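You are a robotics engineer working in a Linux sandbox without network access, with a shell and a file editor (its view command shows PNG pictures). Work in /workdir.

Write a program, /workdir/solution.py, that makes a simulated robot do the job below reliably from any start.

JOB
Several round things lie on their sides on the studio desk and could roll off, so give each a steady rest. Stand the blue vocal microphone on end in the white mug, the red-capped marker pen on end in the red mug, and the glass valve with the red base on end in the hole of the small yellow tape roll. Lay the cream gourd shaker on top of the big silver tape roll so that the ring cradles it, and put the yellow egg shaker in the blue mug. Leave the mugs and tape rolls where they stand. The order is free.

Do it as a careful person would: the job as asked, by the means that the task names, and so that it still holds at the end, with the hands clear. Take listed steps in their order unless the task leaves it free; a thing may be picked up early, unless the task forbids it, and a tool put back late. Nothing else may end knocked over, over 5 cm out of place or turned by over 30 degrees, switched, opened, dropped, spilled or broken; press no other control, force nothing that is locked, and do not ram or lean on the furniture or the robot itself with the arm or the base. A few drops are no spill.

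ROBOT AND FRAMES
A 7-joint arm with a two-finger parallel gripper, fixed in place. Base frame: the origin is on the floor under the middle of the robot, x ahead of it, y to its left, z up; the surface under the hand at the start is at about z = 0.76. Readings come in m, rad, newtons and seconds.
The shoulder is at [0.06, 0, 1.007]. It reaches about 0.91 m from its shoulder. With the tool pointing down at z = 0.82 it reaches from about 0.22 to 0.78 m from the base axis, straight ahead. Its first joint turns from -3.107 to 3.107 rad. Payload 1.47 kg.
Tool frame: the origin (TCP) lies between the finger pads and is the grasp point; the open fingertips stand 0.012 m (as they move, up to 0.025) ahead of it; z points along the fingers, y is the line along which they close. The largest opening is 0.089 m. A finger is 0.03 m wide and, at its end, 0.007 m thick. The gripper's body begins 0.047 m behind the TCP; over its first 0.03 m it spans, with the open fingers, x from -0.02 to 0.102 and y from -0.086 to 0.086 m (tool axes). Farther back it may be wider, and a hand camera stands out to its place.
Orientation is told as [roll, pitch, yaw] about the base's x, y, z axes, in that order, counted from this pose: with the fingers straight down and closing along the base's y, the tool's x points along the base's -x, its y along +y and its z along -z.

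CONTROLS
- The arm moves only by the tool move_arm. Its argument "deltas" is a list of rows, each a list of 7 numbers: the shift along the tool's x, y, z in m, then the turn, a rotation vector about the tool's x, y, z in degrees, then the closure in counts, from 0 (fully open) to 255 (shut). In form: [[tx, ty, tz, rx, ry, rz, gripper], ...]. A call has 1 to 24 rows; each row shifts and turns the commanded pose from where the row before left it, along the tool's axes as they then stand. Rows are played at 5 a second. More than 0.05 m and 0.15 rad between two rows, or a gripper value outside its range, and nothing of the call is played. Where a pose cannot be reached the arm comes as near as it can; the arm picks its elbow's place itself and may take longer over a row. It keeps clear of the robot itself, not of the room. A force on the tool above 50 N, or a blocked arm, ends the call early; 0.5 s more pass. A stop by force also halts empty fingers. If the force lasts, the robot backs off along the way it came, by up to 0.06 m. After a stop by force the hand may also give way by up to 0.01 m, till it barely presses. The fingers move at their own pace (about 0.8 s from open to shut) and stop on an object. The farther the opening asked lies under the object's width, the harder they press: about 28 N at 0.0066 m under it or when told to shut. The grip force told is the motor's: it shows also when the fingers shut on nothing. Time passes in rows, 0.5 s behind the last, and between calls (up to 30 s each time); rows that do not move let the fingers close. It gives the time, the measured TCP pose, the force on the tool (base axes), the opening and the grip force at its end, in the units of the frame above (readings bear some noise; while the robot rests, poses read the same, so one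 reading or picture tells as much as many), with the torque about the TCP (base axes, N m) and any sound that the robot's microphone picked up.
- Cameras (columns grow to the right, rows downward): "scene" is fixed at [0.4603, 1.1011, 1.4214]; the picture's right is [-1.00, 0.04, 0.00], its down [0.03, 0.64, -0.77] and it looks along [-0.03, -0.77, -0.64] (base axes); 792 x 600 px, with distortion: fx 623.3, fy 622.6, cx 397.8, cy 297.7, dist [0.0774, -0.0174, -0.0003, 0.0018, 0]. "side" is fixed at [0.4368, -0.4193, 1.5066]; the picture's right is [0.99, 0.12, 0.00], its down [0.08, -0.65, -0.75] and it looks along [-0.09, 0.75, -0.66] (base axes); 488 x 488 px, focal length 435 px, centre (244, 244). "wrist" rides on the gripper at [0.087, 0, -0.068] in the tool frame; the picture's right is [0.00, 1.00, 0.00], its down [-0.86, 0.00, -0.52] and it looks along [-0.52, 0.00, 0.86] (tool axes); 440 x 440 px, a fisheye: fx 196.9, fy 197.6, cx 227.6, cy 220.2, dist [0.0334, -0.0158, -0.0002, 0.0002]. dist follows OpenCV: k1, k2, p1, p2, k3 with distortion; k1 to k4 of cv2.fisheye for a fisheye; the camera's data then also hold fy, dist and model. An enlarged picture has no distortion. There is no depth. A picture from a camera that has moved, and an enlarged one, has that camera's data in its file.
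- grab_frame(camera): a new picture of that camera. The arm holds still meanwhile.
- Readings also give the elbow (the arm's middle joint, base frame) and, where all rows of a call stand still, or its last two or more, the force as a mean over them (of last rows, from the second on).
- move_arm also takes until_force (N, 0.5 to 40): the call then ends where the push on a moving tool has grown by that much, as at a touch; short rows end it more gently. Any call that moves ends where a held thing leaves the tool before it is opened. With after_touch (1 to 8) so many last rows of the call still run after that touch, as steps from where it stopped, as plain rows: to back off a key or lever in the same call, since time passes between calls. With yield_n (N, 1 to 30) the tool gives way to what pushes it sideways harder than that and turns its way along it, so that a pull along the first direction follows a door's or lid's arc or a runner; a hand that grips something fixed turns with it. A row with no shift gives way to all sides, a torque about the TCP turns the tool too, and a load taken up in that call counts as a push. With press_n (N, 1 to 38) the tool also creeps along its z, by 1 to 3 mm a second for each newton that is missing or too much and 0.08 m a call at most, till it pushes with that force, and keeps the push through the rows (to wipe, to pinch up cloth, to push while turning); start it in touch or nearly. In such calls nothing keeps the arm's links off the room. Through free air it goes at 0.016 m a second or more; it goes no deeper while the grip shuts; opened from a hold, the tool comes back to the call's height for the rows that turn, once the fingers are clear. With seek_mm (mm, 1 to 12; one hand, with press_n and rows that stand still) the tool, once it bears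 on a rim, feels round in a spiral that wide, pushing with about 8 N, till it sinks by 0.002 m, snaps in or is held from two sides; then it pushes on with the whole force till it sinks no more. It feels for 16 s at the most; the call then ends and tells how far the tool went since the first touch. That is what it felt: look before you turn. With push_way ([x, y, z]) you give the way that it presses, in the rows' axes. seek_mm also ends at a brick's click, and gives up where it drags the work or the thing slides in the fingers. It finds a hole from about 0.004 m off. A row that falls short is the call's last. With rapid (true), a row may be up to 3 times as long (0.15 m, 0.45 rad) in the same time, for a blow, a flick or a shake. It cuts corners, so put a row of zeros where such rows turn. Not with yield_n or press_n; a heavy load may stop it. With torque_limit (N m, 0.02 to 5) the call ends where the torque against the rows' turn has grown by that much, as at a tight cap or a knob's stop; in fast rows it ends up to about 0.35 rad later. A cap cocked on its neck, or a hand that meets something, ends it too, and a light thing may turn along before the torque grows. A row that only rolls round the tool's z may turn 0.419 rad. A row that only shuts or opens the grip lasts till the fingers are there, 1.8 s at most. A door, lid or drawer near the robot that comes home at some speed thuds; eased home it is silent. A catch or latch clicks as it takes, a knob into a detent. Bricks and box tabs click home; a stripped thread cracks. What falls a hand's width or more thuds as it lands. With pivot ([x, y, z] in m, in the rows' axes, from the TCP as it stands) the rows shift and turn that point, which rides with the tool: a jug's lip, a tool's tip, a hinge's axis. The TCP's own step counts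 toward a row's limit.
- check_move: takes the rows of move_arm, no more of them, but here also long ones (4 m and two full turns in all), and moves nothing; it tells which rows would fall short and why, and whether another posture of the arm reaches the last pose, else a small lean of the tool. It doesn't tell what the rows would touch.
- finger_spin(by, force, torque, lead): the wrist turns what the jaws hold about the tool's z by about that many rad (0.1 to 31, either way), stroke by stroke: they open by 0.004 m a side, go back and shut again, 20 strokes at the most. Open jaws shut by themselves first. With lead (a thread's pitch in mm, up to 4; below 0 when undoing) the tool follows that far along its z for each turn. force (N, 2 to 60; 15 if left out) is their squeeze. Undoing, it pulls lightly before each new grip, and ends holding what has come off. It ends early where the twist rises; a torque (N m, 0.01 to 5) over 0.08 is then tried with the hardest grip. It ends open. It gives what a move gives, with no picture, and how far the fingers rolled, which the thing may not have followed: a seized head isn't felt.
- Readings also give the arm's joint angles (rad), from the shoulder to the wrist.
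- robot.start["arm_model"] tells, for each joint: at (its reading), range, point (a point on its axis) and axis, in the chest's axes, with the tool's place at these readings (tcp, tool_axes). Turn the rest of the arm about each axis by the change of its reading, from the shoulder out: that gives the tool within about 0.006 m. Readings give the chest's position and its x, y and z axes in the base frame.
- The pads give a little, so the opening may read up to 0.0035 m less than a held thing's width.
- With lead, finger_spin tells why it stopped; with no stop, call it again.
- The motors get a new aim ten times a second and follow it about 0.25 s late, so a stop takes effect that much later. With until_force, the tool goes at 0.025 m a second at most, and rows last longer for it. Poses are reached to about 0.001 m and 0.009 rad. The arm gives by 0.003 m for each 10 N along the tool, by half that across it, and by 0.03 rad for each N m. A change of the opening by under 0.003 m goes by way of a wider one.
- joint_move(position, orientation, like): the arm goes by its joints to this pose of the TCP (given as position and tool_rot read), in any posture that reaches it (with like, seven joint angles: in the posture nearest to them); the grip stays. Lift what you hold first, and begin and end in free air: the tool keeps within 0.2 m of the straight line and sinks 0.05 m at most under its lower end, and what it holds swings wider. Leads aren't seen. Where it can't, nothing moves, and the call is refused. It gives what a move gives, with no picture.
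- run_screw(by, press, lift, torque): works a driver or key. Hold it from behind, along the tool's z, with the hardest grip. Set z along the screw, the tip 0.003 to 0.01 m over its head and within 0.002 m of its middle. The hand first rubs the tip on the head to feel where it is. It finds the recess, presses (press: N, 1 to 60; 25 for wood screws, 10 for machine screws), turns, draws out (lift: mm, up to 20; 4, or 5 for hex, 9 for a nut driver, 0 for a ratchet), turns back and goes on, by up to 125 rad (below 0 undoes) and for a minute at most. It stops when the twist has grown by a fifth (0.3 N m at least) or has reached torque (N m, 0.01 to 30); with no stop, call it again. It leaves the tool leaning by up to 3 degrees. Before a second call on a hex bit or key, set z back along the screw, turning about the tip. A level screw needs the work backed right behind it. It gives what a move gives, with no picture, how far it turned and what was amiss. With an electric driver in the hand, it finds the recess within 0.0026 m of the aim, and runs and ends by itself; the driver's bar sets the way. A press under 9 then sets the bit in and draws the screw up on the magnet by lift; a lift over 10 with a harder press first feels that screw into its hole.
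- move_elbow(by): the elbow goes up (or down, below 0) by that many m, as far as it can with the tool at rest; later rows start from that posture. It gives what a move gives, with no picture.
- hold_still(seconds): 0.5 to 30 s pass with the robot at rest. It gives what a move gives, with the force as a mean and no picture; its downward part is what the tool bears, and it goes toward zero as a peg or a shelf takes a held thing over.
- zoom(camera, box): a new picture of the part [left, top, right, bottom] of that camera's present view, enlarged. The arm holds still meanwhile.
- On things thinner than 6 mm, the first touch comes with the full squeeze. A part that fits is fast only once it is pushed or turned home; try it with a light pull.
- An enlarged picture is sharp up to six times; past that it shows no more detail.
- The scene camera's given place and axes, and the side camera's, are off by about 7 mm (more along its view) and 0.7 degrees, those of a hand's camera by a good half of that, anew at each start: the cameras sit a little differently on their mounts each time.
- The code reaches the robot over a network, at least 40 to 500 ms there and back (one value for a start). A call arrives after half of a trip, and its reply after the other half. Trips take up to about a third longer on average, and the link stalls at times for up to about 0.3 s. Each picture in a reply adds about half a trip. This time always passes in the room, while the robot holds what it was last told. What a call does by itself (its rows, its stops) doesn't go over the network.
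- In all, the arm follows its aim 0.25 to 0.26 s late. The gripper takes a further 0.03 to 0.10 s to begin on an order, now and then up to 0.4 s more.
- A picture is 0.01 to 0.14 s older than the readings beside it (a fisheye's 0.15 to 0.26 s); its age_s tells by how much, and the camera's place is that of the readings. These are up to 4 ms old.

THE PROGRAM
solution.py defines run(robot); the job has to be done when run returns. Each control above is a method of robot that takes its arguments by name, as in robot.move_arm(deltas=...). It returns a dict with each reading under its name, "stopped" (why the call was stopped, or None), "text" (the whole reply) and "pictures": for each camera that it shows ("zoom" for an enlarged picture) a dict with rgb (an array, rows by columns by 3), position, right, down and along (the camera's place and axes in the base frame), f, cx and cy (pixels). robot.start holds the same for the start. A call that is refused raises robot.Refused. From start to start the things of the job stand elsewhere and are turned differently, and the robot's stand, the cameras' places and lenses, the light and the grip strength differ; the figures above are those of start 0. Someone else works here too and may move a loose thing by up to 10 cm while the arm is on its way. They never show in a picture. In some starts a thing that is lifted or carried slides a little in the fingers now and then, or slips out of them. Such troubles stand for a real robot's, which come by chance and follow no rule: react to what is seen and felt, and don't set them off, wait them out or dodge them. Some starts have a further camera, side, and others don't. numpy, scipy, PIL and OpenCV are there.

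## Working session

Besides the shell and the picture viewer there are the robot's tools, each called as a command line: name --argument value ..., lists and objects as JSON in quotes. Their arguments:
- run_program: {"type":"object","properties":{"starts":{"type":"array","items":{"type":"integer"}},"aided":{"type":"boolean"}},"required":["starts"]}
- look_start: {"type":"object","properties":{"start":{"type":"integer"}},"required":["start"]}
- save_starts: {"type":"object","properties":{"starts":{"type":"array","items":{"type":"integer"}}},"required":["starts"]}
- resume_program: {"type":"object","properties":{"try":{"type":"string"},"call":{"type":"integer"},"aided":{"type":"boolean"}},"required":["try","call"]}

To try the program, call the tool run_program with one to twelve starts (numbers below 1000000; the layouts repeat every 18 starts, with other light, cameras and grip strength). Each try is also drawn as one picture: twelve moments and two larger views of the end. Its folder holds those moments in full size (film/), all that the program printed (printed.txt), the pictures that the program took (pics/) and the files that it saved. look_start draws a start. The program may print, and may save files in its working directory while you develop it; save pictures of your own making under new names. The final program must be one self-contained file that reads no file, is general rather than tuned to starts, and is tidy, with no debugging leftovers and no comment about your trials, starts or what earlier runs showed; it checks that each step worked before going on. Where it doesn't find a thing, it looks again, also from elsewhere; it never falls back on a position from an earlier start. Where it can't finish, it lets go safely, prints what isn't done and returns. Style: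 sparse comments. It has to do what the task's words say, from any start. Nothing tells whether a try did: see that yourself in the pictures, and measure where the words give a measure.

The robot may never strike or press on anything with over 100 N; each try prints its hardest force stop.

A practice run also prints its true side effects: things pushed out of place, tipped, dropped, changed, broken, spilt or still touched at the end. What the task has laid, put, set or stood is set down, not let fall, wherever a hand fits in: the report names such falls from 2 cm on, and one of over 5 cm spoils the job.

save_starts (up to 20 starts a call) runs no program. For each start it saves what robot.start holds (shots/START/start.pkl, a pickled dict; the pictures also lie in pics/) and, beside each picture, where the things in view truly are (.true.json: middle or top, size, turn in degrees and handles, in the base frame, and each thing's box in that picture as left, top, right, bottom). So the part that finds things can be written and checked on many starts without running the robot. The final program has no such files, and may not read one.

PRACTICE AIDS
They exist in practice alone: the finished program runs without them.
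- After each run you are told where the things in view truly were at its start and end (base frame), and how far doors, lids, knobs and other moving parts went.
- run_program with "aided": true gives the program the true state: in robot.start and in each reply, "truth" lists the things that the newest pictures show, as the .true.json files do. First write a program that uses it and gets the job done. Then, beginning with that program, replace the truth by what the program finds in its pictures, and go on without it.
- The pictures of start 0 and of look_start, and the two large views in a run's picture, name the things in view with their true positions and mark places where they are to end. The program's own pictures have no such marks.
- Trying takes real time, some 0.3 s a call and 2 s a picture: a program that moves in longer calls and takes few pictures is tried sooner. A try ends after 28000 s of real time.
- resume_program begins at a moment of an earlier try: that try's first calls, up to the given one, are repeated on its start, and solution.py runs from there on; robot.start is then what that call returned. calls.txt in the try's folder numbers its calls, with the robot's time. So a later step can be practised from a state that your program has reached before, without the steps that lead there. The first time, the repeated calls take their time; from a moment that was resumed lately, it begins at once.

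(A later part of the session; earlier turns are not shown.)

```bash
cd /workdir; ls; wc -l src/*.py; cat dev/build.sh dev/use_harness.sh; cat dev/lg.sh
```

```text
dev
pics
runs
shots
solution.py
src
start0
v
   60 src/a_head.py
   92 src/b_shapes.py
  378 src/c_vision.py
  170 src/d_room.py
  118 src/e_body.py
  268 src/f_plan.py
   70 src/g_arm.py
   46 src/h_eyes.py
  512 src/i_job.py
 1714 total
cd /workdir/src; cat $(ls *.py | sort) > /workdir/dev/prog.py
sh /workdir/dev/build.sh
cat > /workdir/solution.py <<EOF
import os,sys,shutil; os.environ['OPENBLAS_NUM_THREADS']='1'; sys.path.insert(0,'/workdir/dev')
import prog,harness
def run(robot):
    shutil.copy('/workdir/dev/prog.py','prog_used.py'); harness.run(robot,prog,noside=${1:-False})
EOF
# usage: lg.sh run pattern [from to]
awk -v a=${3:-0} -v b=${4:-9999} '$1>=a && $1<=b' /workdir/runs/$1/dbg.txt | grep -E "$2" | sed -e 's/cpu *[0-9]* //; s/\.0\([],]\)/\1/g; s/: the force on the tool changed by as much as was asked; the commanded pose now lies on the row.s line, as far along as the tool got//; s/, /,/g' | cut -c1-190
```

```bash
cd /workdir; cat src/i_job.py
```

```text
# ---------------------------------------------------------------- keeping track of the things

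RINGS = [name for name, shape in SHAPES.items() if shape.hollow]
SURE, STILL = 0.42, 0.22   # the least match for a thing in a new place, and for one where it is expected
MOUNT_ERROR = np.array([0.004, 0.004, 0.009, 0.007, 0.007, 0.007])
LOOSE = (np.eye(3), np.array([0.01, 0.01, 0.004, 0.15, 0.15, 0.3]))
IN_FINGERS = np.array([0.01, 0.001, 0.01, 0.01, 0.2, 0.01])


def expect(stopped):
    if stopped:
        raise Trouble(stopped)


def laid_flat(thing):
    centre, axis = thing.shape.lying(thing.centre[:2], np.arctan2(thing.axis[1], thing.axis[0]))
    return Thing(thing.name, centre, axis, thing.score)


def resting_poses(name, target):
    """Centres and axes that a thing may have come to rest with in its target."""
    shape = SHAPES[name]
    if name == "valve":
        lean, yaw = combinations(np.radians([0, 15, 28]), np.radians(np.arange(0, 360, 20)))
        axes = unit(UP + np.tan(lean)[:, None] * heading(yaw))
        return target.centre + 0.012 * UP + 0.036 * axes, axes
    if not TASKS[name].stands:
        x, y, yaw = combinations([-0.012, 0, 0.012], [-0.012, 0, 0.012], np.radians(np.arange(0, 360, 20)))
        height = 0.029 if name == "egg" else 0.082
        return target.centre + np.column_stack([x, y, np.full(len(x), height)]), heading(yaw)
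    play = target.shape.bore - shape.radius_at(0.0)
    slide, lean, yaw = combinations(np.linspace(0, play, 4), [0, 1], np.radians(np.arange(0, 360, 15)))
    axes = unit((lean * (play + slide))[:, None] * heading(yaw) + 0.095 * UP)
    centres = target.centre + 0.008 * UP - slide[:, None] * heading(yaw) - shape.foot * axes
    return (np.vstack([centres, centres]), np.vstack([axes, -axes])) if name == "pen" else (centres, axes)


def propped_poses(name, middle):
    """Centres and axes of a thing near this point that lies on a tape roll, or has only one end on the desk."""
    shape, steps = SHAPES[name], np.linspace(-0.05, 0.05, 11)
    postures = [(0, SHAPES[roll].top) for roll in RINGS if "roll" in roll]
    postures += [(tilt, shape.top * abs(np.sin(tilt))) for tilt in np.radians(np.outer([1, -1], [12, 25, 40, 60, 80])).flat]
    x, y, yaw, k = combinations(steps, steps, np.radians(np.arange(0, 360, 15)), range(len(postures)))
    tilt, lift = np.array(postures)[k].T
    axes = unit(heading(yaw) + np.tan(tilt)[:, None] * UP)
    return level(middle) + np.column_stack([x, y, DESK + shape.rest * np.cos(tilt) + lift]), axes


def is_at_rest(thing, target):
    task, offset = TASKS[thing.name], thing.centre - target.centre
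    if thing.name == "valve":
        return norm(level(offset)) < 0.007 and offset[2] < task.floor + 0.005 and thing.axis[2] > 0.98
    if thing.name == "gourd":
        return norm(level(offset)) < 0.022 and abs(offset[2] - task.floor) < 0.012
    return norm(level(offset)) < target.shape.bore + 0.005 and offset[2] < task.floor + 0.012


class Scout:
    """Moves the empty or laden hand about, and finds out where things are."""

    def __init__(self, robot):
        self.arm, self.room = Arm(robot), Room()
        self.eyes, self.planner = Eyes(self.arm, self.room), Planner(self.arm.chain, self.room)
        self.held, self.done, self.lost = None, set(), set(SHAPES)
        scene = self.eyes.latest["scene"]
        aim = scene.told + scene.told_axes[2] * (DESK - scene.told[2]) / scene.told_axes[2, 2]
        self.bearing = np.arctan2(aim[1], aim[0] - SHOULDER[0])

    def travel(self, goal):
        """Goes to a posture if there is a clear way to it."""
        route = self.planner.route(self.arm.q, goal, self.arm.width, self.held)
        for posture in route or []:
            expect(self.arm.jump(posture))
        return route is not None

    def overview(self, swings, radius=0.47):
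        """Wrist pictures from high above the desk."""
        swings = np.array(swings, float)
        p = SHOULDER + radius * heading(self.bearing + 0.4 * swings) + 1.18 * UP
        q, ok = self.arm.chain.inverse(p, tool_axes(0 * p - UP, heading(self.bearing + 1.7 * swings)))
        postures = q[ok] if self.arm.q[6] * q[0, 6] > 0 else q[ok][::-1]
        return [self.eyes.frame("wrist") for posture in postures if self.travel(posture)] or [self.eyes.frame("wrist")]

    def inspect(self, point, distance, name=None):
        """Yields wrist pictures of a point, each from another side."""
        cost, q, R = self.planner.lookouts(point, distance, self.arm.width, name)
        for _ in range(min(len(q), 4)):
            k = np.argmin(cost + travel(self.arm.q, q))
            cost = cost + 3 * ramp(angle_between(R[:, :, 0], R[k, :, 0]), 2.2, 0)
            if self.travel(q[k]):
                yield self.eyes.frame("wrist")

    def note(self, thing):
        self.room.things[thing.name] = thing
        self.lost.discard(thing.name)

    def in_hand(self, name):
        return self.held is not None and self.held.name == name

    def candidates(self, name, pictures, middle, span):
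        """The best place on the desk for a thing, apart from the others; there may be none."""
        radius = SHAPES[name].radius
        others = [other for other in self.room.things.values()
                  if other.name not in self.done | self.lost | {name} and not self.in_hand(other.name)]

        def free(centres):
            gaps = [norm(level(centres - other.centre)) - other.shape.radius if other.shape.hollow
                    else thing_distance(level(centres) + other.centre[2] * UP, other) for other in others]
            if self.room.inland is not None:
                gaps.append(self.room.look_up(self.room.inland, centres) + 0.5 * radius - 0.001)
            return np.min(gaps + [np.ones(len(centres))], 0) > 0.5 * radius

        return search(name, pictures, middle, span, free)[:1]

    def find(self, name, pictures, middle=None, span=0.13):
        """Looks for a thing where it was and around, and notes where it is if the pictures show it well enough."""
        known, found = self.room.things.get(name), []
        if known is not None:
            flat = abs(known.centre[2] - DESK - known.shape.rest) < 0.002
            found = [fit(known, pictures, 0.004, ON_DESK if flat else LOOSE)]
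        if not found or found[0].score < 0.55:
            for other in self.candidates(name, pictures, known.centre if middle is None else middle, span):
                if not found or other.score > found[0].score + 0.05:
                    found.insert(0, other)
        for thing in found:
            moved = name in self.lost or norm(thing.centre - known.centre) > 0.015
            if thing.score > (SURE if moved else STILL):
                self.note(thing)
                if "mug" in name and moved:
                    self.room.handles[name] = find_handle(thing, pictures)
                return True
        return False

    def refresh(self, pictures):
        """Notices things that someone has moved."""
        for name, thing in list(self.room.things.items()):
            if name in self.done | self.lost or self.in_hand(name):
                continue
            seen = sum(colour_score(name, thing.centre[None], thing.axis[None], picture)[2][0] for picture in pictures)
            if seen > 0.5 and match(thing, pictures) < 0.28:
                self.find(name, pictures)

    def tune_cameras(self, views):
        """Corrects all camera mounts by the rings in these wrist pictures and in the fixed cameras' latest."""
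        rings = [self.room.things[name] for name in RINGS if name not in self.lost]
        sightings = [(view, fit(ring, [view], 0.006)) for view in views for ring in rings]
        for camera in self.eyes.fixed:
            picture = self.eyes.latest[camera]
            sightings += [(picture, seen) for ring in rings
                          for seen in search(ring.name, [picture], ring.centre, 0.05)[:1]]
        sightings = [(picture, ring) for picture, ring in sightings if ring.score > 0.33]
        if sightings:
            spreads = [(error, MOUNT_ERROR * (0.55 if camera == "wrist" else 1))
                       for camera, error in self.eyes.errors.items()]
            self.room.things.update(calibrate(sightings, spreads))

    def survey(self):
        expect(self.arm.line(level(self.arm.p) + max(self.arm.p[2], 1.18) * UP))
        views = self.overview([-1, 0, 1])
        for name in RINGS:
            self.find(name, views, SHOULDER, 1.05)
        self.tune_cameras(views)
        pictures = views + [self.eyes.latest[camera] for camera in self.eyes.fixed]
        for name in [name for name, ring in self.room.things.items() if match(ring, pictures) < 0.55]:
            del self.room.things[name]
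            self.room.handles.pop(name, None)
            self.lost.add(name)
        self.room.map_clutter(wood_map(pictures))
        for name in SHAPES:
            if name in self.lost:
                self.find(name, pictures, SHOULDER, 1.05)
        wood = wood_map(pictures)
        self.room.lamp = find_lamp(wood)
        self.room.map_clutter(wood)
        if "yellow roll" not in self.lost:
            near = list(islice(self.inspect(self.room.things["yellow roll"].centre, 0.22, "yellow roll"), 2))
            self.tune_cameras(views + near)
            pictures += near
        for name in self.room.handles:
            self.room.handles[name] = find_handle(self.room.things[name], pictures)
        for name in [name for name in SHAPES if name in self.lost]:
            if self.seek_out(name):
                self.room.map_clutter(wood)

    def examine(self, name, point):
        """Looks for a thing around a point from close by; it may have come to rest on or in something."""
        pictures = list(islice(self.inspect(point, 0.25, name), 2)) + self.eyes.close_ups(self.eyes.fixed, point, 0.14)
        if not pictures:
            return False
        flat = self.room.things[name].score if self.find(name, pictures, point) else 0
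        if name in TASKS and flat < 0.65:
            for thing in best_poses(name, *propped_poses(name, point), pictures, LOOSE, 6)[:1]:
                if thing.score > max(flat + 0.06, SURE):
                    self.note(thing)
        return name not in self.lost

    def seek_out(self, name):
        """Looks all over the desk for a thing, from one place after another."""
        self.lost.add(name)
        hints = [replace(self.room.things[name], score=0.3)] if name in self.room.things else []
        for swings, radius in (([0], 0.47), ([-0.7, 0.7], 0.38), ([-1.6, 1.6], 0.45)):
            pictures = self.overview(swings, radius) + [self.eyes.frame(camera) for camera in self.eyes.fixed]
            self.refresh(pictures)
            hints += self.candidates(name, pictures, SHOULDER, 1.05)
            if name in TASKS and TASKS[name].target not in self.lost:
                poses = resting_poses(name, self.room.things[TASKS[name].target])
                hints += best_poses(name, *poses, pictures, LOOSE, 3)[:1]
            hints.sort(key=lambda hint: -hint.score)
            if any(self.examine(name, hint.centre) for hint in hints[:2]):
                return True
            hints = hints[2:]
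        return False

    def gauge(self, pictures, margin=0.15):
        """Measures how the held thing sits in the fingers, and tells whether it has slid or turned there.

        A pose far from the known one must match the pictures better by `margin`.
        """
        held, p, R = self.held, self.arm.p, self.arm.R
        pad = np.array([0, 0, fingertip(self.arm.width) - 0.012])
        along, across, twist = combinations(np.linspace(-0.03, 0.03, 13), [-0.007, 0, 0.007],
                                            np.radians(np.arange(-48, 49, 8)))
        turns = turn(twist[:, None] * [0, 1, 0])
        offsets = held.centre - pad + np.outer(along, held.axis) + np.outer(across, np.cross([0, 1, 0], held.axis))
        centres = p + (pad + np.einsum("nij,nj->ni", turns, offsets)) @ R.T
        best = fit(held.in_room(p, R), pictures, 0.004, (R, IN_FINGERS))
        for other in best_poses(held.name, centres, turns @ held.axis @ R.T, pictures, (R, IN_FINGERS), 3)[:1]:
            if other.score > max(best.score + margin, 0.3):
                best = replace(other, side=best.side)
        if best.score > STILL:
            self.held = best.in_tool(p, R)
            self.note(best)
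        return norm(self.held.centre - held.centre) > 0.007 or angle_between(self.held.axis, held.axis) > 0.12

    def spot_in_target(self, name, pictures, least):
        """Looks for a thing in its target; notes where it is, and whether it rests there as it should."""
        target = self.room.things[TASKS[name].target]
        for thing in best_poses(name, *resting_poses(name, target), pictures, LOOSE, 4)[:1]:
            if is_at_rest(thing, target) and thing.score > least:
                self.done.add(name)
            if thing.score > (least if is_at_rest(thing, target) else SURE):
                self.note(thing)
                return True
        return False

    def confirm(self, name, pictures):
        """Whether the thing rests where it should; looks from further sides until that is clear."""
        target = self.room.things[TASKS[name].target]
        spot = target.centre + {"egg": 0.05, "pen": 0.12, "microphone": 0.14}.get(name, TASKS[name].floor) * UP
        self.done.discard(name)
        self.lost.add(name)
        pictures = pictures + self.eyes.close_ups(self.eyes.fixed, spot, 0.11)
        self.spot_in_target(name, pictures, 0.5 if name == "valve" else 0.3)   # a leaning valve looks much the same
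        for view in islice(self.inspect(spot, 0.24, name), 0 if name in self.done else 2):
            self.spot_in_target(name, [view] + self.eyes.close_ups(self.eyes.errors, spot, 0.11), 0.26)
            if name in self.done:
                break
        return name in self.done


# ---------------------------------------------------------------- the job

class Job(Scout):
    def __init__(self, robot):
        super().__init__(robot)
        self.grip = 0.0   # the opening at which the held thing was last measured

    def approach(self, name, regrasp):
        """Goes to just before the best grasp; gives it, and whether it allows to put the thing in its place."""
        for _, grasp, final in self.planner.plans(self.room.things[name], regrasp, np.inf)[:6]:
            self.arm.fingers(grasp.width)
            if self.travel(grasp.q):
                return grasp, final
        raise Trouble(f"no way to take the {name}")

    def locate(self, name):
        if name in self.lost and not self.seek_out(name):
            raise Trouble(f"the {name} is not to be seen")

    def line_up(self, name, regrasp):
        """Approaches a thing until a last look shows it where the grasp expects it."""
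        for _ in range(4):
            planned = self.room.things[name]
            grasp, final = self.approach(name, regrasp)
            pictures = [self.eyes.frame("wrist"), self.eyes.frame("scene")]
            if not (self.find(name, pictures)
                    or self.find(name, self.eyes.close_ups(self.eyes.errors, planned.centre, 0.14))):
                self.lost.add(name)
                raise Trouble(f"the {name} is gone from its place")
            self.refresh(pictures)
            thing = self.room.things[name]
            swivel = np.arcsin(np.cross(planned.axis, thing.axis)[2]) * np.sign(planned.axis @ thing.axis)
            turned = angle_between(planned.axis, thing.axis) if TASKS[name].stands else abs(swivel)
            if norm(thing.centre - planned.centre) < 0.008 and turned < (0.4 if name == "egg" else 0.12):
                change = turn(swivel * UP)
                p, outer, away = (thing.centre + change @ (point - planned.centre)
                                  for point in (grasp.p, grasp.outer, grasp.away))
                return replace(grasp, p=p, R=change @ grasp.R, outer=outer, away=away), final
        raise Trouble(f"the {name} does not stay put")

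    def pick_up(self, name, regrasp):
        """Takes a thing; tells whether this grasp allows to put it in its place."""
        arm = self.arm
        grasp, final = self.line_up(name, regrasp)
        thing = self.room.things[name]
        expect(arm.settle(grasp.outer, grasp.R))
        arm.line(grasp.p, grasp.R, step=0.005, until_force=8)
        arrived = norm(arm.p - grasp.p) < 0.004
        if arrived:
            arm.fingers(0)
        if not (arrived and -0.007 < arm.width - 2 * thing.shape.radius_at(0.0) < 0.012):
            arm.fingers(grasp.width)
            arm.line(grasp.outer, grasp.R)
            self.lost.add(name)
            raise Trouble(f"the fingers missed the {name}" if arrived else f"the way to the {name} is blocked")
        held = thing.in_tool(arm.p, arm.R)
        self.held = replace(held, centre=held.centre * [1, 0, 1], axis=unit(held.axis * [1, 0, 1]))
        self.grip = arm.width
        expect(arm.line(grasp.away, grasp.R, step=0.01))
        self.check_grip(near_desk=True)
        return final

    def holds(self):
        return self.held is not None and self.arm.width > 0.5 * self.held.shape.radius

    def check_grip(self, near_desk=False):
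        """Fingers that have closed further have the thing only by their tips. It is then set down if that is near."""
        arm, held = self.arm, self.held
        if not self.holds():
            raise Trouble(f"the {held.name} slipped out")
        if arm.width > self.grip - {"gourd": 0.0065, "pen": 0.004}.get(held.name, 0.0022):
            return
        out = unit(UP - held.axis[2] * held.axis)
        reach = ([0, 0, fingertip(arm.width)] - held.centre) @ out + PAD_HALF * abs(out[0])
        beyond = np.sqrt(max(held.shape.radius_at(0.0) ** 2 - (arm.width / 2 - 0.001) ** 2, 0))
        self.held, self.grip = replace(held, centre=held.centre + (reach + beyond) * out), arm.width
        if near_desk or arm.force[2] > 3:
            self.set_down_here()
            raise Trouble(f"the {held.name} slid out to the fingertips")

    def carry(self, destinations):
        """Takes the held thing to just above the best of the destinations that it can get to."""
        arm = self.arm

        def here(end):
            return norm(end.outer - arm.p) < 0.03 and np.abs(end.R - arm.R).max() < 0.2

        self.check_grip()
        ends = sorted(destinations(self.held, arm.width),
                      key=lambda end: end.cost + 2 * travel(arm.q, end.q) - here(end))
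        for end in ends[:2] + ends[2:30:4]:
            if here(end) or self.travel(end.q):
                self.check_grip()
                expect(arm.settle(end.outer, end.R))
                self.note(self.held.in_room(arm.p, arm.R))
                return end
        raise Trouble(f"no way to put the {self.held.name} down")

    def lower(self, end):
        """Lets the held thing down till it touches; tells how far short of its planned place that was."""
        arm, way = self.arm, unit(end.p - end.outer)
        if not arm.line(end.p - 0.013 * way, end.R, step=0.005, until_force=4):
            arm.line(end.p + 0.04 * way, end.R, step=0.0012, until_force=2.5)
        if not self.holds():
            raise Trouble(f"the {self.held.name} slipped out")
        short = (end.p - arm.p) @ way
        self.note(self.held.in_room(arm.p, arm.R))
        return short

    def seat_valve(self, end, short):
        """Feels for the hole if the valve's base may be on the roll's rim; tells how far short it is then."""
        if not 0.003 < short < 0.015:
            return short
        self.arm.feel_in(-UP)
        sunk = short - (self.arm.p - end.p) @ UP
        return 0.0 if sunk > 0.004 else short - sunk

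    def let_go(self, end):
        arm = self.arm
        self.note(self.held.in_room(arm.p, arm.R))
        self.held = None
        arm.fingers(arm.width + 0.005)
        if end.width > arm.width + 0.003:
            arm.fingers(end.width)
        arm.line(arm.p + end.away - end.p, step=0.01)

    def take_aim(self, margin):
        """Holds the thing over its target, as a last look at both shows them."""
        arm, name, things = self.arm, self.held.name, self.room.things
        target = TASKS[name].target
        end = self.carry(self.planner.placings)
        for _ in range(3):
            spot = (things[name].centre + things[target].centre + 0.05 * UP) / 2
            pictures = [self.eyes.frame("wrist")] + self.eyes.close_ups(
                self.eyes.fixed, spot, 0.18 if name == "microphone" else 0.13)
            if self.gauge(pictures, margin) and name == "valve":   # its hole leaves no room for doubt
                raise Trouble("the valve has slid in the fingers")
            if not self.find(target, pictures):
                self.find(target, [self.eyes.frame(camera) for camera in self.eyes.errors])
            looked_from, end = arm.p, self.carry(self.planner.placings)
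            if norm(arm.p - looked_from) < 0.02:
                break
        return end

    def put_in_place(self):
        name, things = self.held.name, self.room.things
        target = TASKS[name].target
        for margin in (0.15, 0.05, 0.05):
            end = self.take_aim(margin)
            aim, short = things[target].centre, self.lower(end)
            if name == "valve":
                short = self.seat_valve(end, short)
            self.refresh([self.eyes.frame("wrist"), self.eyes.frame("scene")])
            early = {"valve": 0.0045, "gourd": 0.013}.get(name, 0.018)
            if -0.036 < short < early and norm(things[target].centre - aim) < 0.015 and self.holds():
                return self.let_go(end)
            expect(self.arm.line(end.outer, end.R, step=0.01))
        self.lost.add(target)
        raise Trouble(f"the {name} does not go into the {target}")

    def lay_down(self):
        name = self.held.name
        self.carry(self.planner.layings)
        self.gauge([self.eyes.frame("wrist")] + self.eyes.close_ups(self.eyes.fixed, self.arm.p, 0.15))
        end = self.carry(self.planner.layings)
        self.lower(end)
        self.let_go(end)
        self.note(laid_flat(self.room.things[name]))
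        if not self.find(name, [self.eyes.frame("wrist"), self.eyes.frame("scene")]):
            self.lost.add(name)

    def set_down_here(self):
        """Lowers the hand till what it may still hold touches something, opens it and draws it back."""
        arm = self.arm
        if self.holds() and arm.force[2] < 3:
            arm.line(level(arm.p) + DESK * UP, step=0.003, until_force=3)
        self.note(laid_flat(self.held.in_room(arm.p, arm.R)))
        self.lost.add(self.held.name)
        arm.fingers(min(arm.width + 0.03, 2 * self.held.shape.radius + 0.015))
        self.held = None
        arm.line(arm.p + 0.03 * UP - 0.03 * arm.R[:, 2], step=0.005, until_force=10)

    def recover(self):
        """After trouble: sets down what the hand still holds, and takes the hand out of the way."""
        arm = self.arm
        arm.rest(1.0)
        with suppress(Trouble, ValueError):
            if self.holds():
                self.check_grip()
                if norm(arm.force) > 5:
                    arm.line(arm.p + 0.015 * unit(arm.force), step=0.003, until_force=10)
                self.lay_down()
        if self.held is not None:
            self.set_down_here()
        with suppress(Trouble):
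            self.overview([0])

    def stow(self, name):
        target = TASKS[name].target
        self.locate(target)
        self.locate(name)
        if is_at_rest(self.room.things[name], self.room.things[target]):
            return self.done.add(name)
        if not self.pick_up(name, regrasp=True):
            self.lay_down()
            self.locate(name)
            self.pick_up(name, regrasp=False)
        self.put_in_place()
        if not self.confirm(name, [self.eyes.frame("wrist")]):
            raise Trouble(f"the {name} is not seen at rest")

    def attempt(self, step, *arguments):
        try:
            step(*arguments)
        except (Trouble, ValueError) as trouble:
            print(f"Trouble: {trouble}")
            self.recover()
            return False
        return True

    def hemmed_in(self, name):
        return name not in self.lost and not self.planner.plans(self.room.things[name], True, 5.5)

    def review(self):
        """Checks once more, with the hand clear, that all that was done still holds."""
        pictures = self.overview([0]) + [self.eyes.frame(camera) for camera in self.eyes.fixed]
        self.refresh(pictures)
        for name in sorted(self.done):
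            if match(self.room.things[name], pictures) < 0.35 or name == "valve":
                self.confirm(name, pictures)
        self.overview([0])

    def work(self):
        if not any(self.attempt(self.survey) for _ in range(3)):
            return
        for lap in range(4):
            for name, task in TASKS.items():
                if lap == 0 and task.stands and self.hemmed_in(name):
                    continue   # it waits until its neighbours are out of the way
                for _ in range(2):
                    if name not in self.done:
                        self.attempt(self.stow, name)
            self.attempt(self.review)
            if self.done == set(TASKS):
                return


def run(robot):
    job = Job(robot)
    job.work()
    left = [f"the {name} is not at rest with the {task.target}" for name, task in TASKS.items() if name not in job.done]
    print("Not done: " + "; ".join(left) if left else "All five things are at rest.")
```

```bash
cd /workdir; cat src/a_head.py src/b_shapes.py src/g_arm.py src/h_eyes.py
```

```text
"""Gives the round things on the studio desk a steady rest in the mugs and tape rolls."""
import warnings
from contextlib import suppress
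from dataclasses import dataclass, replace
from itertools import islice

import cv2
import numpy as np
from scipy.sparse.csgraph import dijkstra
from scipy.spatial.transform import Rotation

DESK = 0.76
UP = np.array([0.0, 0.0, 1.0])
SHOULDER = np.array([0.06, 0.0, 0.0])
TOOL_DOWN = np.diag([-1.0, 1.0, -1.0])


class Trouble(Exception):
    """A step did not go as planned."""


def norm(v):
    return np.linalg.norm(v, axis=-1)


def unit(v):
    v = np.asarray(v, float)
    return v / np.maximum(norm(v), 1e-12)[..., None]


def dot(a, b):
    return np.sum(a * b, axis=-1)


def level(v):
    return np.asarray(v, float) * [1, 1, 0]


def heading(angle):
    return np.stack([np.cos(angle), np.sin(angle), np.zeros_like(angle)], -1)


def turn(vector):
    return Rotation.from_rotvec(vector).as_matrix()


def angle_between(a, b):
    return np.arccos(np.clip(dot(a, b), -1, 1))


def ramp(x, zero, one):
    return np.clip((x - zero) / (one - zero), 0, 1)


def tool_axes(z, x):
    z = unit(z)
    x = unit(x - dot(x, z)[..., None] * z)
    return np.stack([x, np.cross(z, x), z], -1)


# ---------------------------------------------------------------- shapes

class Shape:
    """A body of revolution. Its outline lists (height, radius, colour up to the next point), in mm.

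    `glass` is the radius of a clear envelope around it.
    """

    def __init__(self, outline, key, rest=0.0, droop=0.0, hollow=False, glass=0.0):
        self.s = np.array([p[0] for p in outline]) / 1000
        self.r = np.array([p[1] for p in outline]) / 1000
        self.colours = np.array([COLOURS.index(p[2]) for p in outline[:-1]])
        self.normals = unit(np.stack([np.diff(self.s), -np.diff(self.r)], -1))
        self.lengths = np.hypot(np.diff(self.s), np.diff(self.r))
        self.foot, self.top, self.radius = self.s.min(), self.s.max(), self.r.max()
        self.bore = self.r[-1] if hollow else 0.0
        self.key, self.rest, self.droop, self.hollow, self.glass = COLOURS.index(key), rest, droop, hollow, glass

    def opaque_at(self, s):
        last = np.argmax(self.s) + 1
        return np.interp(s, self.s[:last], self.r[:last], left=0, right=0)

    def radius_at(self, s):
        return np.maximum(self.opaque_at(s), self.glass)

    def stations(self, spacing):
        """Points along the outline: their segment, height and radius."""
        counts = np.maximum(1, np.round(self.lengths / spacing)).astype(int)
        i = np.repeat(np.arange(len(counts)), counts)
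        t = np.concatenate([(np.arange(n) + 0.5) / n for n in counts])
        return i, self.s[i] + t * np.diff(self.s)[i], self.r[i] + t * np.diff(self.r)[i]

    def lying(self, xy, yaw):
        centre = np.concatenate([xy, np.full(np.shape(yaw) + (1,), DESK + self.rest)], -1)
        if self.hollow:
            return centre, np.broadcast_to(UP, centre.shape)
        return centre, unit(heading(yaw) + self.droop * UP)


COLOURS = ("any", "red", "blue", "navy", "yellow", "cream", "white", "pale", "grey", "dark", "card", "wood")
WOOD = COLOURS.index("wood")


def mug(glaze, rim, key):
    return Shape([(2, 38.5, glaze), (94, 39, rim), (94.1, 35.7, "grey"), (70, 35.5, None)], key, hollow=True)


SHAPES = {
    "red mug": mug("red", "any", "red"),
    "blue mug": mug("navy", "any", "navy"),
    "silver roll": Shape([(0, 57.5, "any"), (48, 57.5, "white"), (48, 40.8, "card"), (48, 38, "card"),
                          (25, 38, None)], "white", hollow=True),
    "yellow roll": Shape([(0, 31, "yellow"), (19, 31, "yellow"), (19, 20.3, "any"), (19, 17.25, "card"),
                          (9, 17.25, None)], "yellow", hollow=True),
    "white mug": mug("pale", "white", "grey"),
    "microphone": Shape([(-105, 0, "blue"), (-105, 13.5, "blue"), (-102, 15.8, "blue"), (42, 16, "dark"),
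                         (43, 17.5, "dark"), (58, 20, "grey"), (74, 24, "grey"), (88, 22, "grey"),
                         (101, 13.5, "grey"), (105.5, 0, None)], "blue", rest=0.0206, droop=0.044),
    "gourd": Shape([(-68, 0, "any"), (-68, 19, "cream"), (-46, 30.5, "cream"), (-20, 34.3, "cream"),
                    (20, 34.3, "cream"), (46, 30.5, "cream"), (68, 19, "any"), (68, 0, None)], "cream", rest=0.035),
    "egg": Shape([(-28, 0, "yellow"), (-27.5, 11.5, "yellow"), (-18, 20, "yellow"), (-4, 22, "yellow"),
                  (16, 17, "yellow"), (26.5, 8, "yellow"), (28, 0, None)], "yellow", rest=0.0215),
    "pen": Shape([(-67.5, 0, "red"), (-67.5, 8.2, "red"), (-59, 8.4, "white"), (20.5, 8.4, "red"),
                  (22, 8.9, "red"), (64, 8.8, "red"), (67.5, 7, "red"), (67.5, 0, None)], "red", rest=0.009),
    "valve": Shape([(-35.5, 0, "any"), (-35.5, 15.4, "red"), (-13.5, 15.4, "any"), (-13.4, 8, "any"),
                    (27, 8, "dark"), (27.1, 11.5, "dark"), (36, 13, "dark"), (44, 9.5, "dark"), (49, 0, None)],
                   "red", rest=0.0155, glass=0.0153),
}


@dataclass
class Thing:
    name: str
    centre: np.ndarray
    axis: np.ndarray
    score: float = 0.0
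    side: tuple = (0.0, 0.0, 1.0)   # the side that was on top as it lay

    @property
    def shape(self):
        return SHAPES[self.name]

    def point(self, s):
        return self.centre + np.multiply.outer(s, self.axis)

    def in_tool(self, p, R):
        return replace(self, centre=(self.centre - p) @ R, axis=self.axis @ R, side=self.side @ R)

    def in_room(self, p, R):
        return replace(self, centre=p + R @ self.centre, axis=R @ self.axis, side=R @ self.side)


# ---------------------------------------------------------------- moving

class Arm:
    def __init__(self, robot):
        self.robot, self.chain, self.closure = robot, Chain(robot.start), 0
        self.note(robot.start)

    def note(self, reply):
        self.p = np.array(reply["position"])
        self.R = Rotation.from_euler("xyz", reply["tool_rot"]).as_matrix() @ TOOL_DOWN
        self.q, self.width, self.force = np.array(reply["joint angles"]), reply["grip_width"], reply["force"]

    def order(self, control, **arguments):
        try:
            reply = control(**arguments)
        except self.robot.Refused as refusal:
            return str(refusal)
        self.note(reply)
        return reply["stopped"]

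    def follow(self, poses, **options):
        """Moves through poses that lie close together; tells why, if it stopped early."""
        for first in range(0, len(poses), 24):
            part = poses[first:first + 24]
            rows = [[*((p1 - p0) @ R0).tolist(), *Rotation.from_matrix(R0.T @ R1).as_rotvec(degrees=True).tolist(),
                     self.closure] for (p0, R0), (p1, R1) in zip([(self.p, self.R)] + part, part)]
            stopped = self.order(self.robot.move_arm, deltas=rows, **options)
            if stopped or norm(self.p - part[-1][0]) > 0.012:
                return stopped or "fell short"
        return None

    def line(self, p, R=None, step=0.03, **options):
        shift, twist = p - self.p, Rotation.from_matrix(np.eye(3) if R is None else R @ self.R.T).as_rotvec()
        count = int(max(norm(shift) / step, norm(twist) / max(3.5 * step, 0.02))) + 1
        return self.follow([(self.p + t * shift, turn(t * twist) @ self.R) for t in np.arange(1, count + 1) / count],
                           **options)

    def settle(self, p, R):
        """Goes to a pose nearby, and then takes out what the arm fell short by."""
        for _ in range(3):
            stopped = self.line(p, R, step=0.005, until_force=10)
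            if stopped or (norm(p - self.p) < 0.001 and np.abs(R - self.R).max() < 0.008):
                return stopped
        return None

    def jump(self, goal):
        """Lets the arm go to a posture by its joints; where it refuses, leads the tool along the same way."""
        p, R = self.chain.forward(np.linspace(self.q, goal, int(np.abs(goal - self.q).sum() / 0.045) + 2))[:2]
        with warnings.catch_warnings(action="ignore"):   # a level tool has no unique roll and yaw
            angles = Rotation.from_matrix(R[-1] @ TOOL_DOWN).as_euler("xyz")
        try:
            reply = self.robot.joint_move(position=p[-1].tolist(), orientation=angles.tolist(), like=goal.tolist())
        except self.robot.Refused:
            return self.follow(list(zip(p[1:], R[1:])))
        self.note(reply)
        return reply["stopped"]

    def feel_in(self, way):
        """Feels round in a small spiral until the held thing sinks into its hole."""
        self.order(self.robot.move_arm, deltas=[[0, 0, 0, 0, 0, 0, self.closure]] * 2, press_n=3, seek_mm=5,
                   push_way=(way @ self.R).tolist())

    def fingers(self, width):
        self.closure = int(np.clip((WIDEST - width) / 0.000348, 0, 255))
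        self.order(self.robot.move_arm, deltas=[[0, 0, 0, 0, 0, 0, self.closure]])

    def rest(self, seconds=0.5):
        self.order(self.robot.hold_still, seconds=seconds)


# ---------------------------------------------------------------- looking

class Eyes:
    def __init__(self, arm, room):
        self.arm, self.room = arm, room
        shown = arm.robot.start["pictures"]
        self.errors = {camera: np.zeros(6) for camera in shown}
        self.fixed = [camera for camera in shown if camera != "wrist"]
        self.latest = {camera: self.develop(camera, data) for camera, data in shown.items()}

    def develop(self, camera, data):
        p, R, width = self.arm.p, self.arm.R, self.arm.width
        joints = self.arm.chain.forward(self.arm.q[None])[2][0]
        links = [joints[1], joints[3], joints[5], p - 0.2 * R[:, 2]] if camera != "wrist" else []

        def hides(eye, points, name):
            hidden = hand_hides(p, R, width, eye, points) | self.room.hides(eye, points, name)
            for a, b in zip(links, links[1:]):
                hidden |= rod_hides(a, b, 0.06, eye, points - eye)
            return hidden

        return Picture(data, self.errors[camera], hides)

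    def frame(self, camera):
        if camera == "wrist":
            self.arm.rest()   # its pictures lag behind
        self.latest[camera] = self.develop(camera, self.arm.robot.grab_frame(camera=camera)["pictures"][camera])
        return self.latest[camera]

    def close_ups(self, cameras, point, radius):
        """Enlarged pictures of the space around a point; the wrist camera must not have moved since its frame."""
        pictures = []
        for camera in cameras:
            lens = self.latest[camera]
            uv = lens.project(point)
            half = np.clip(lens.focal[0] * radius / norm(point - lens.position), lens.size[0] / 12, lens.size[1] / 3)
            if lens.covers(uv):
                uv = np.clip(uv, half, lens.size - half)
                try:
                    reply = self.arm.robot.zoom(camera=camera, box=[*(uv - half).tolist(), *(uv + half).tolist()])
                except self.arm.robot.Refused:
                    continue
                pictures.append(self.develop(camera, reply["pictures"]["zoom"]))
        return pictures
```

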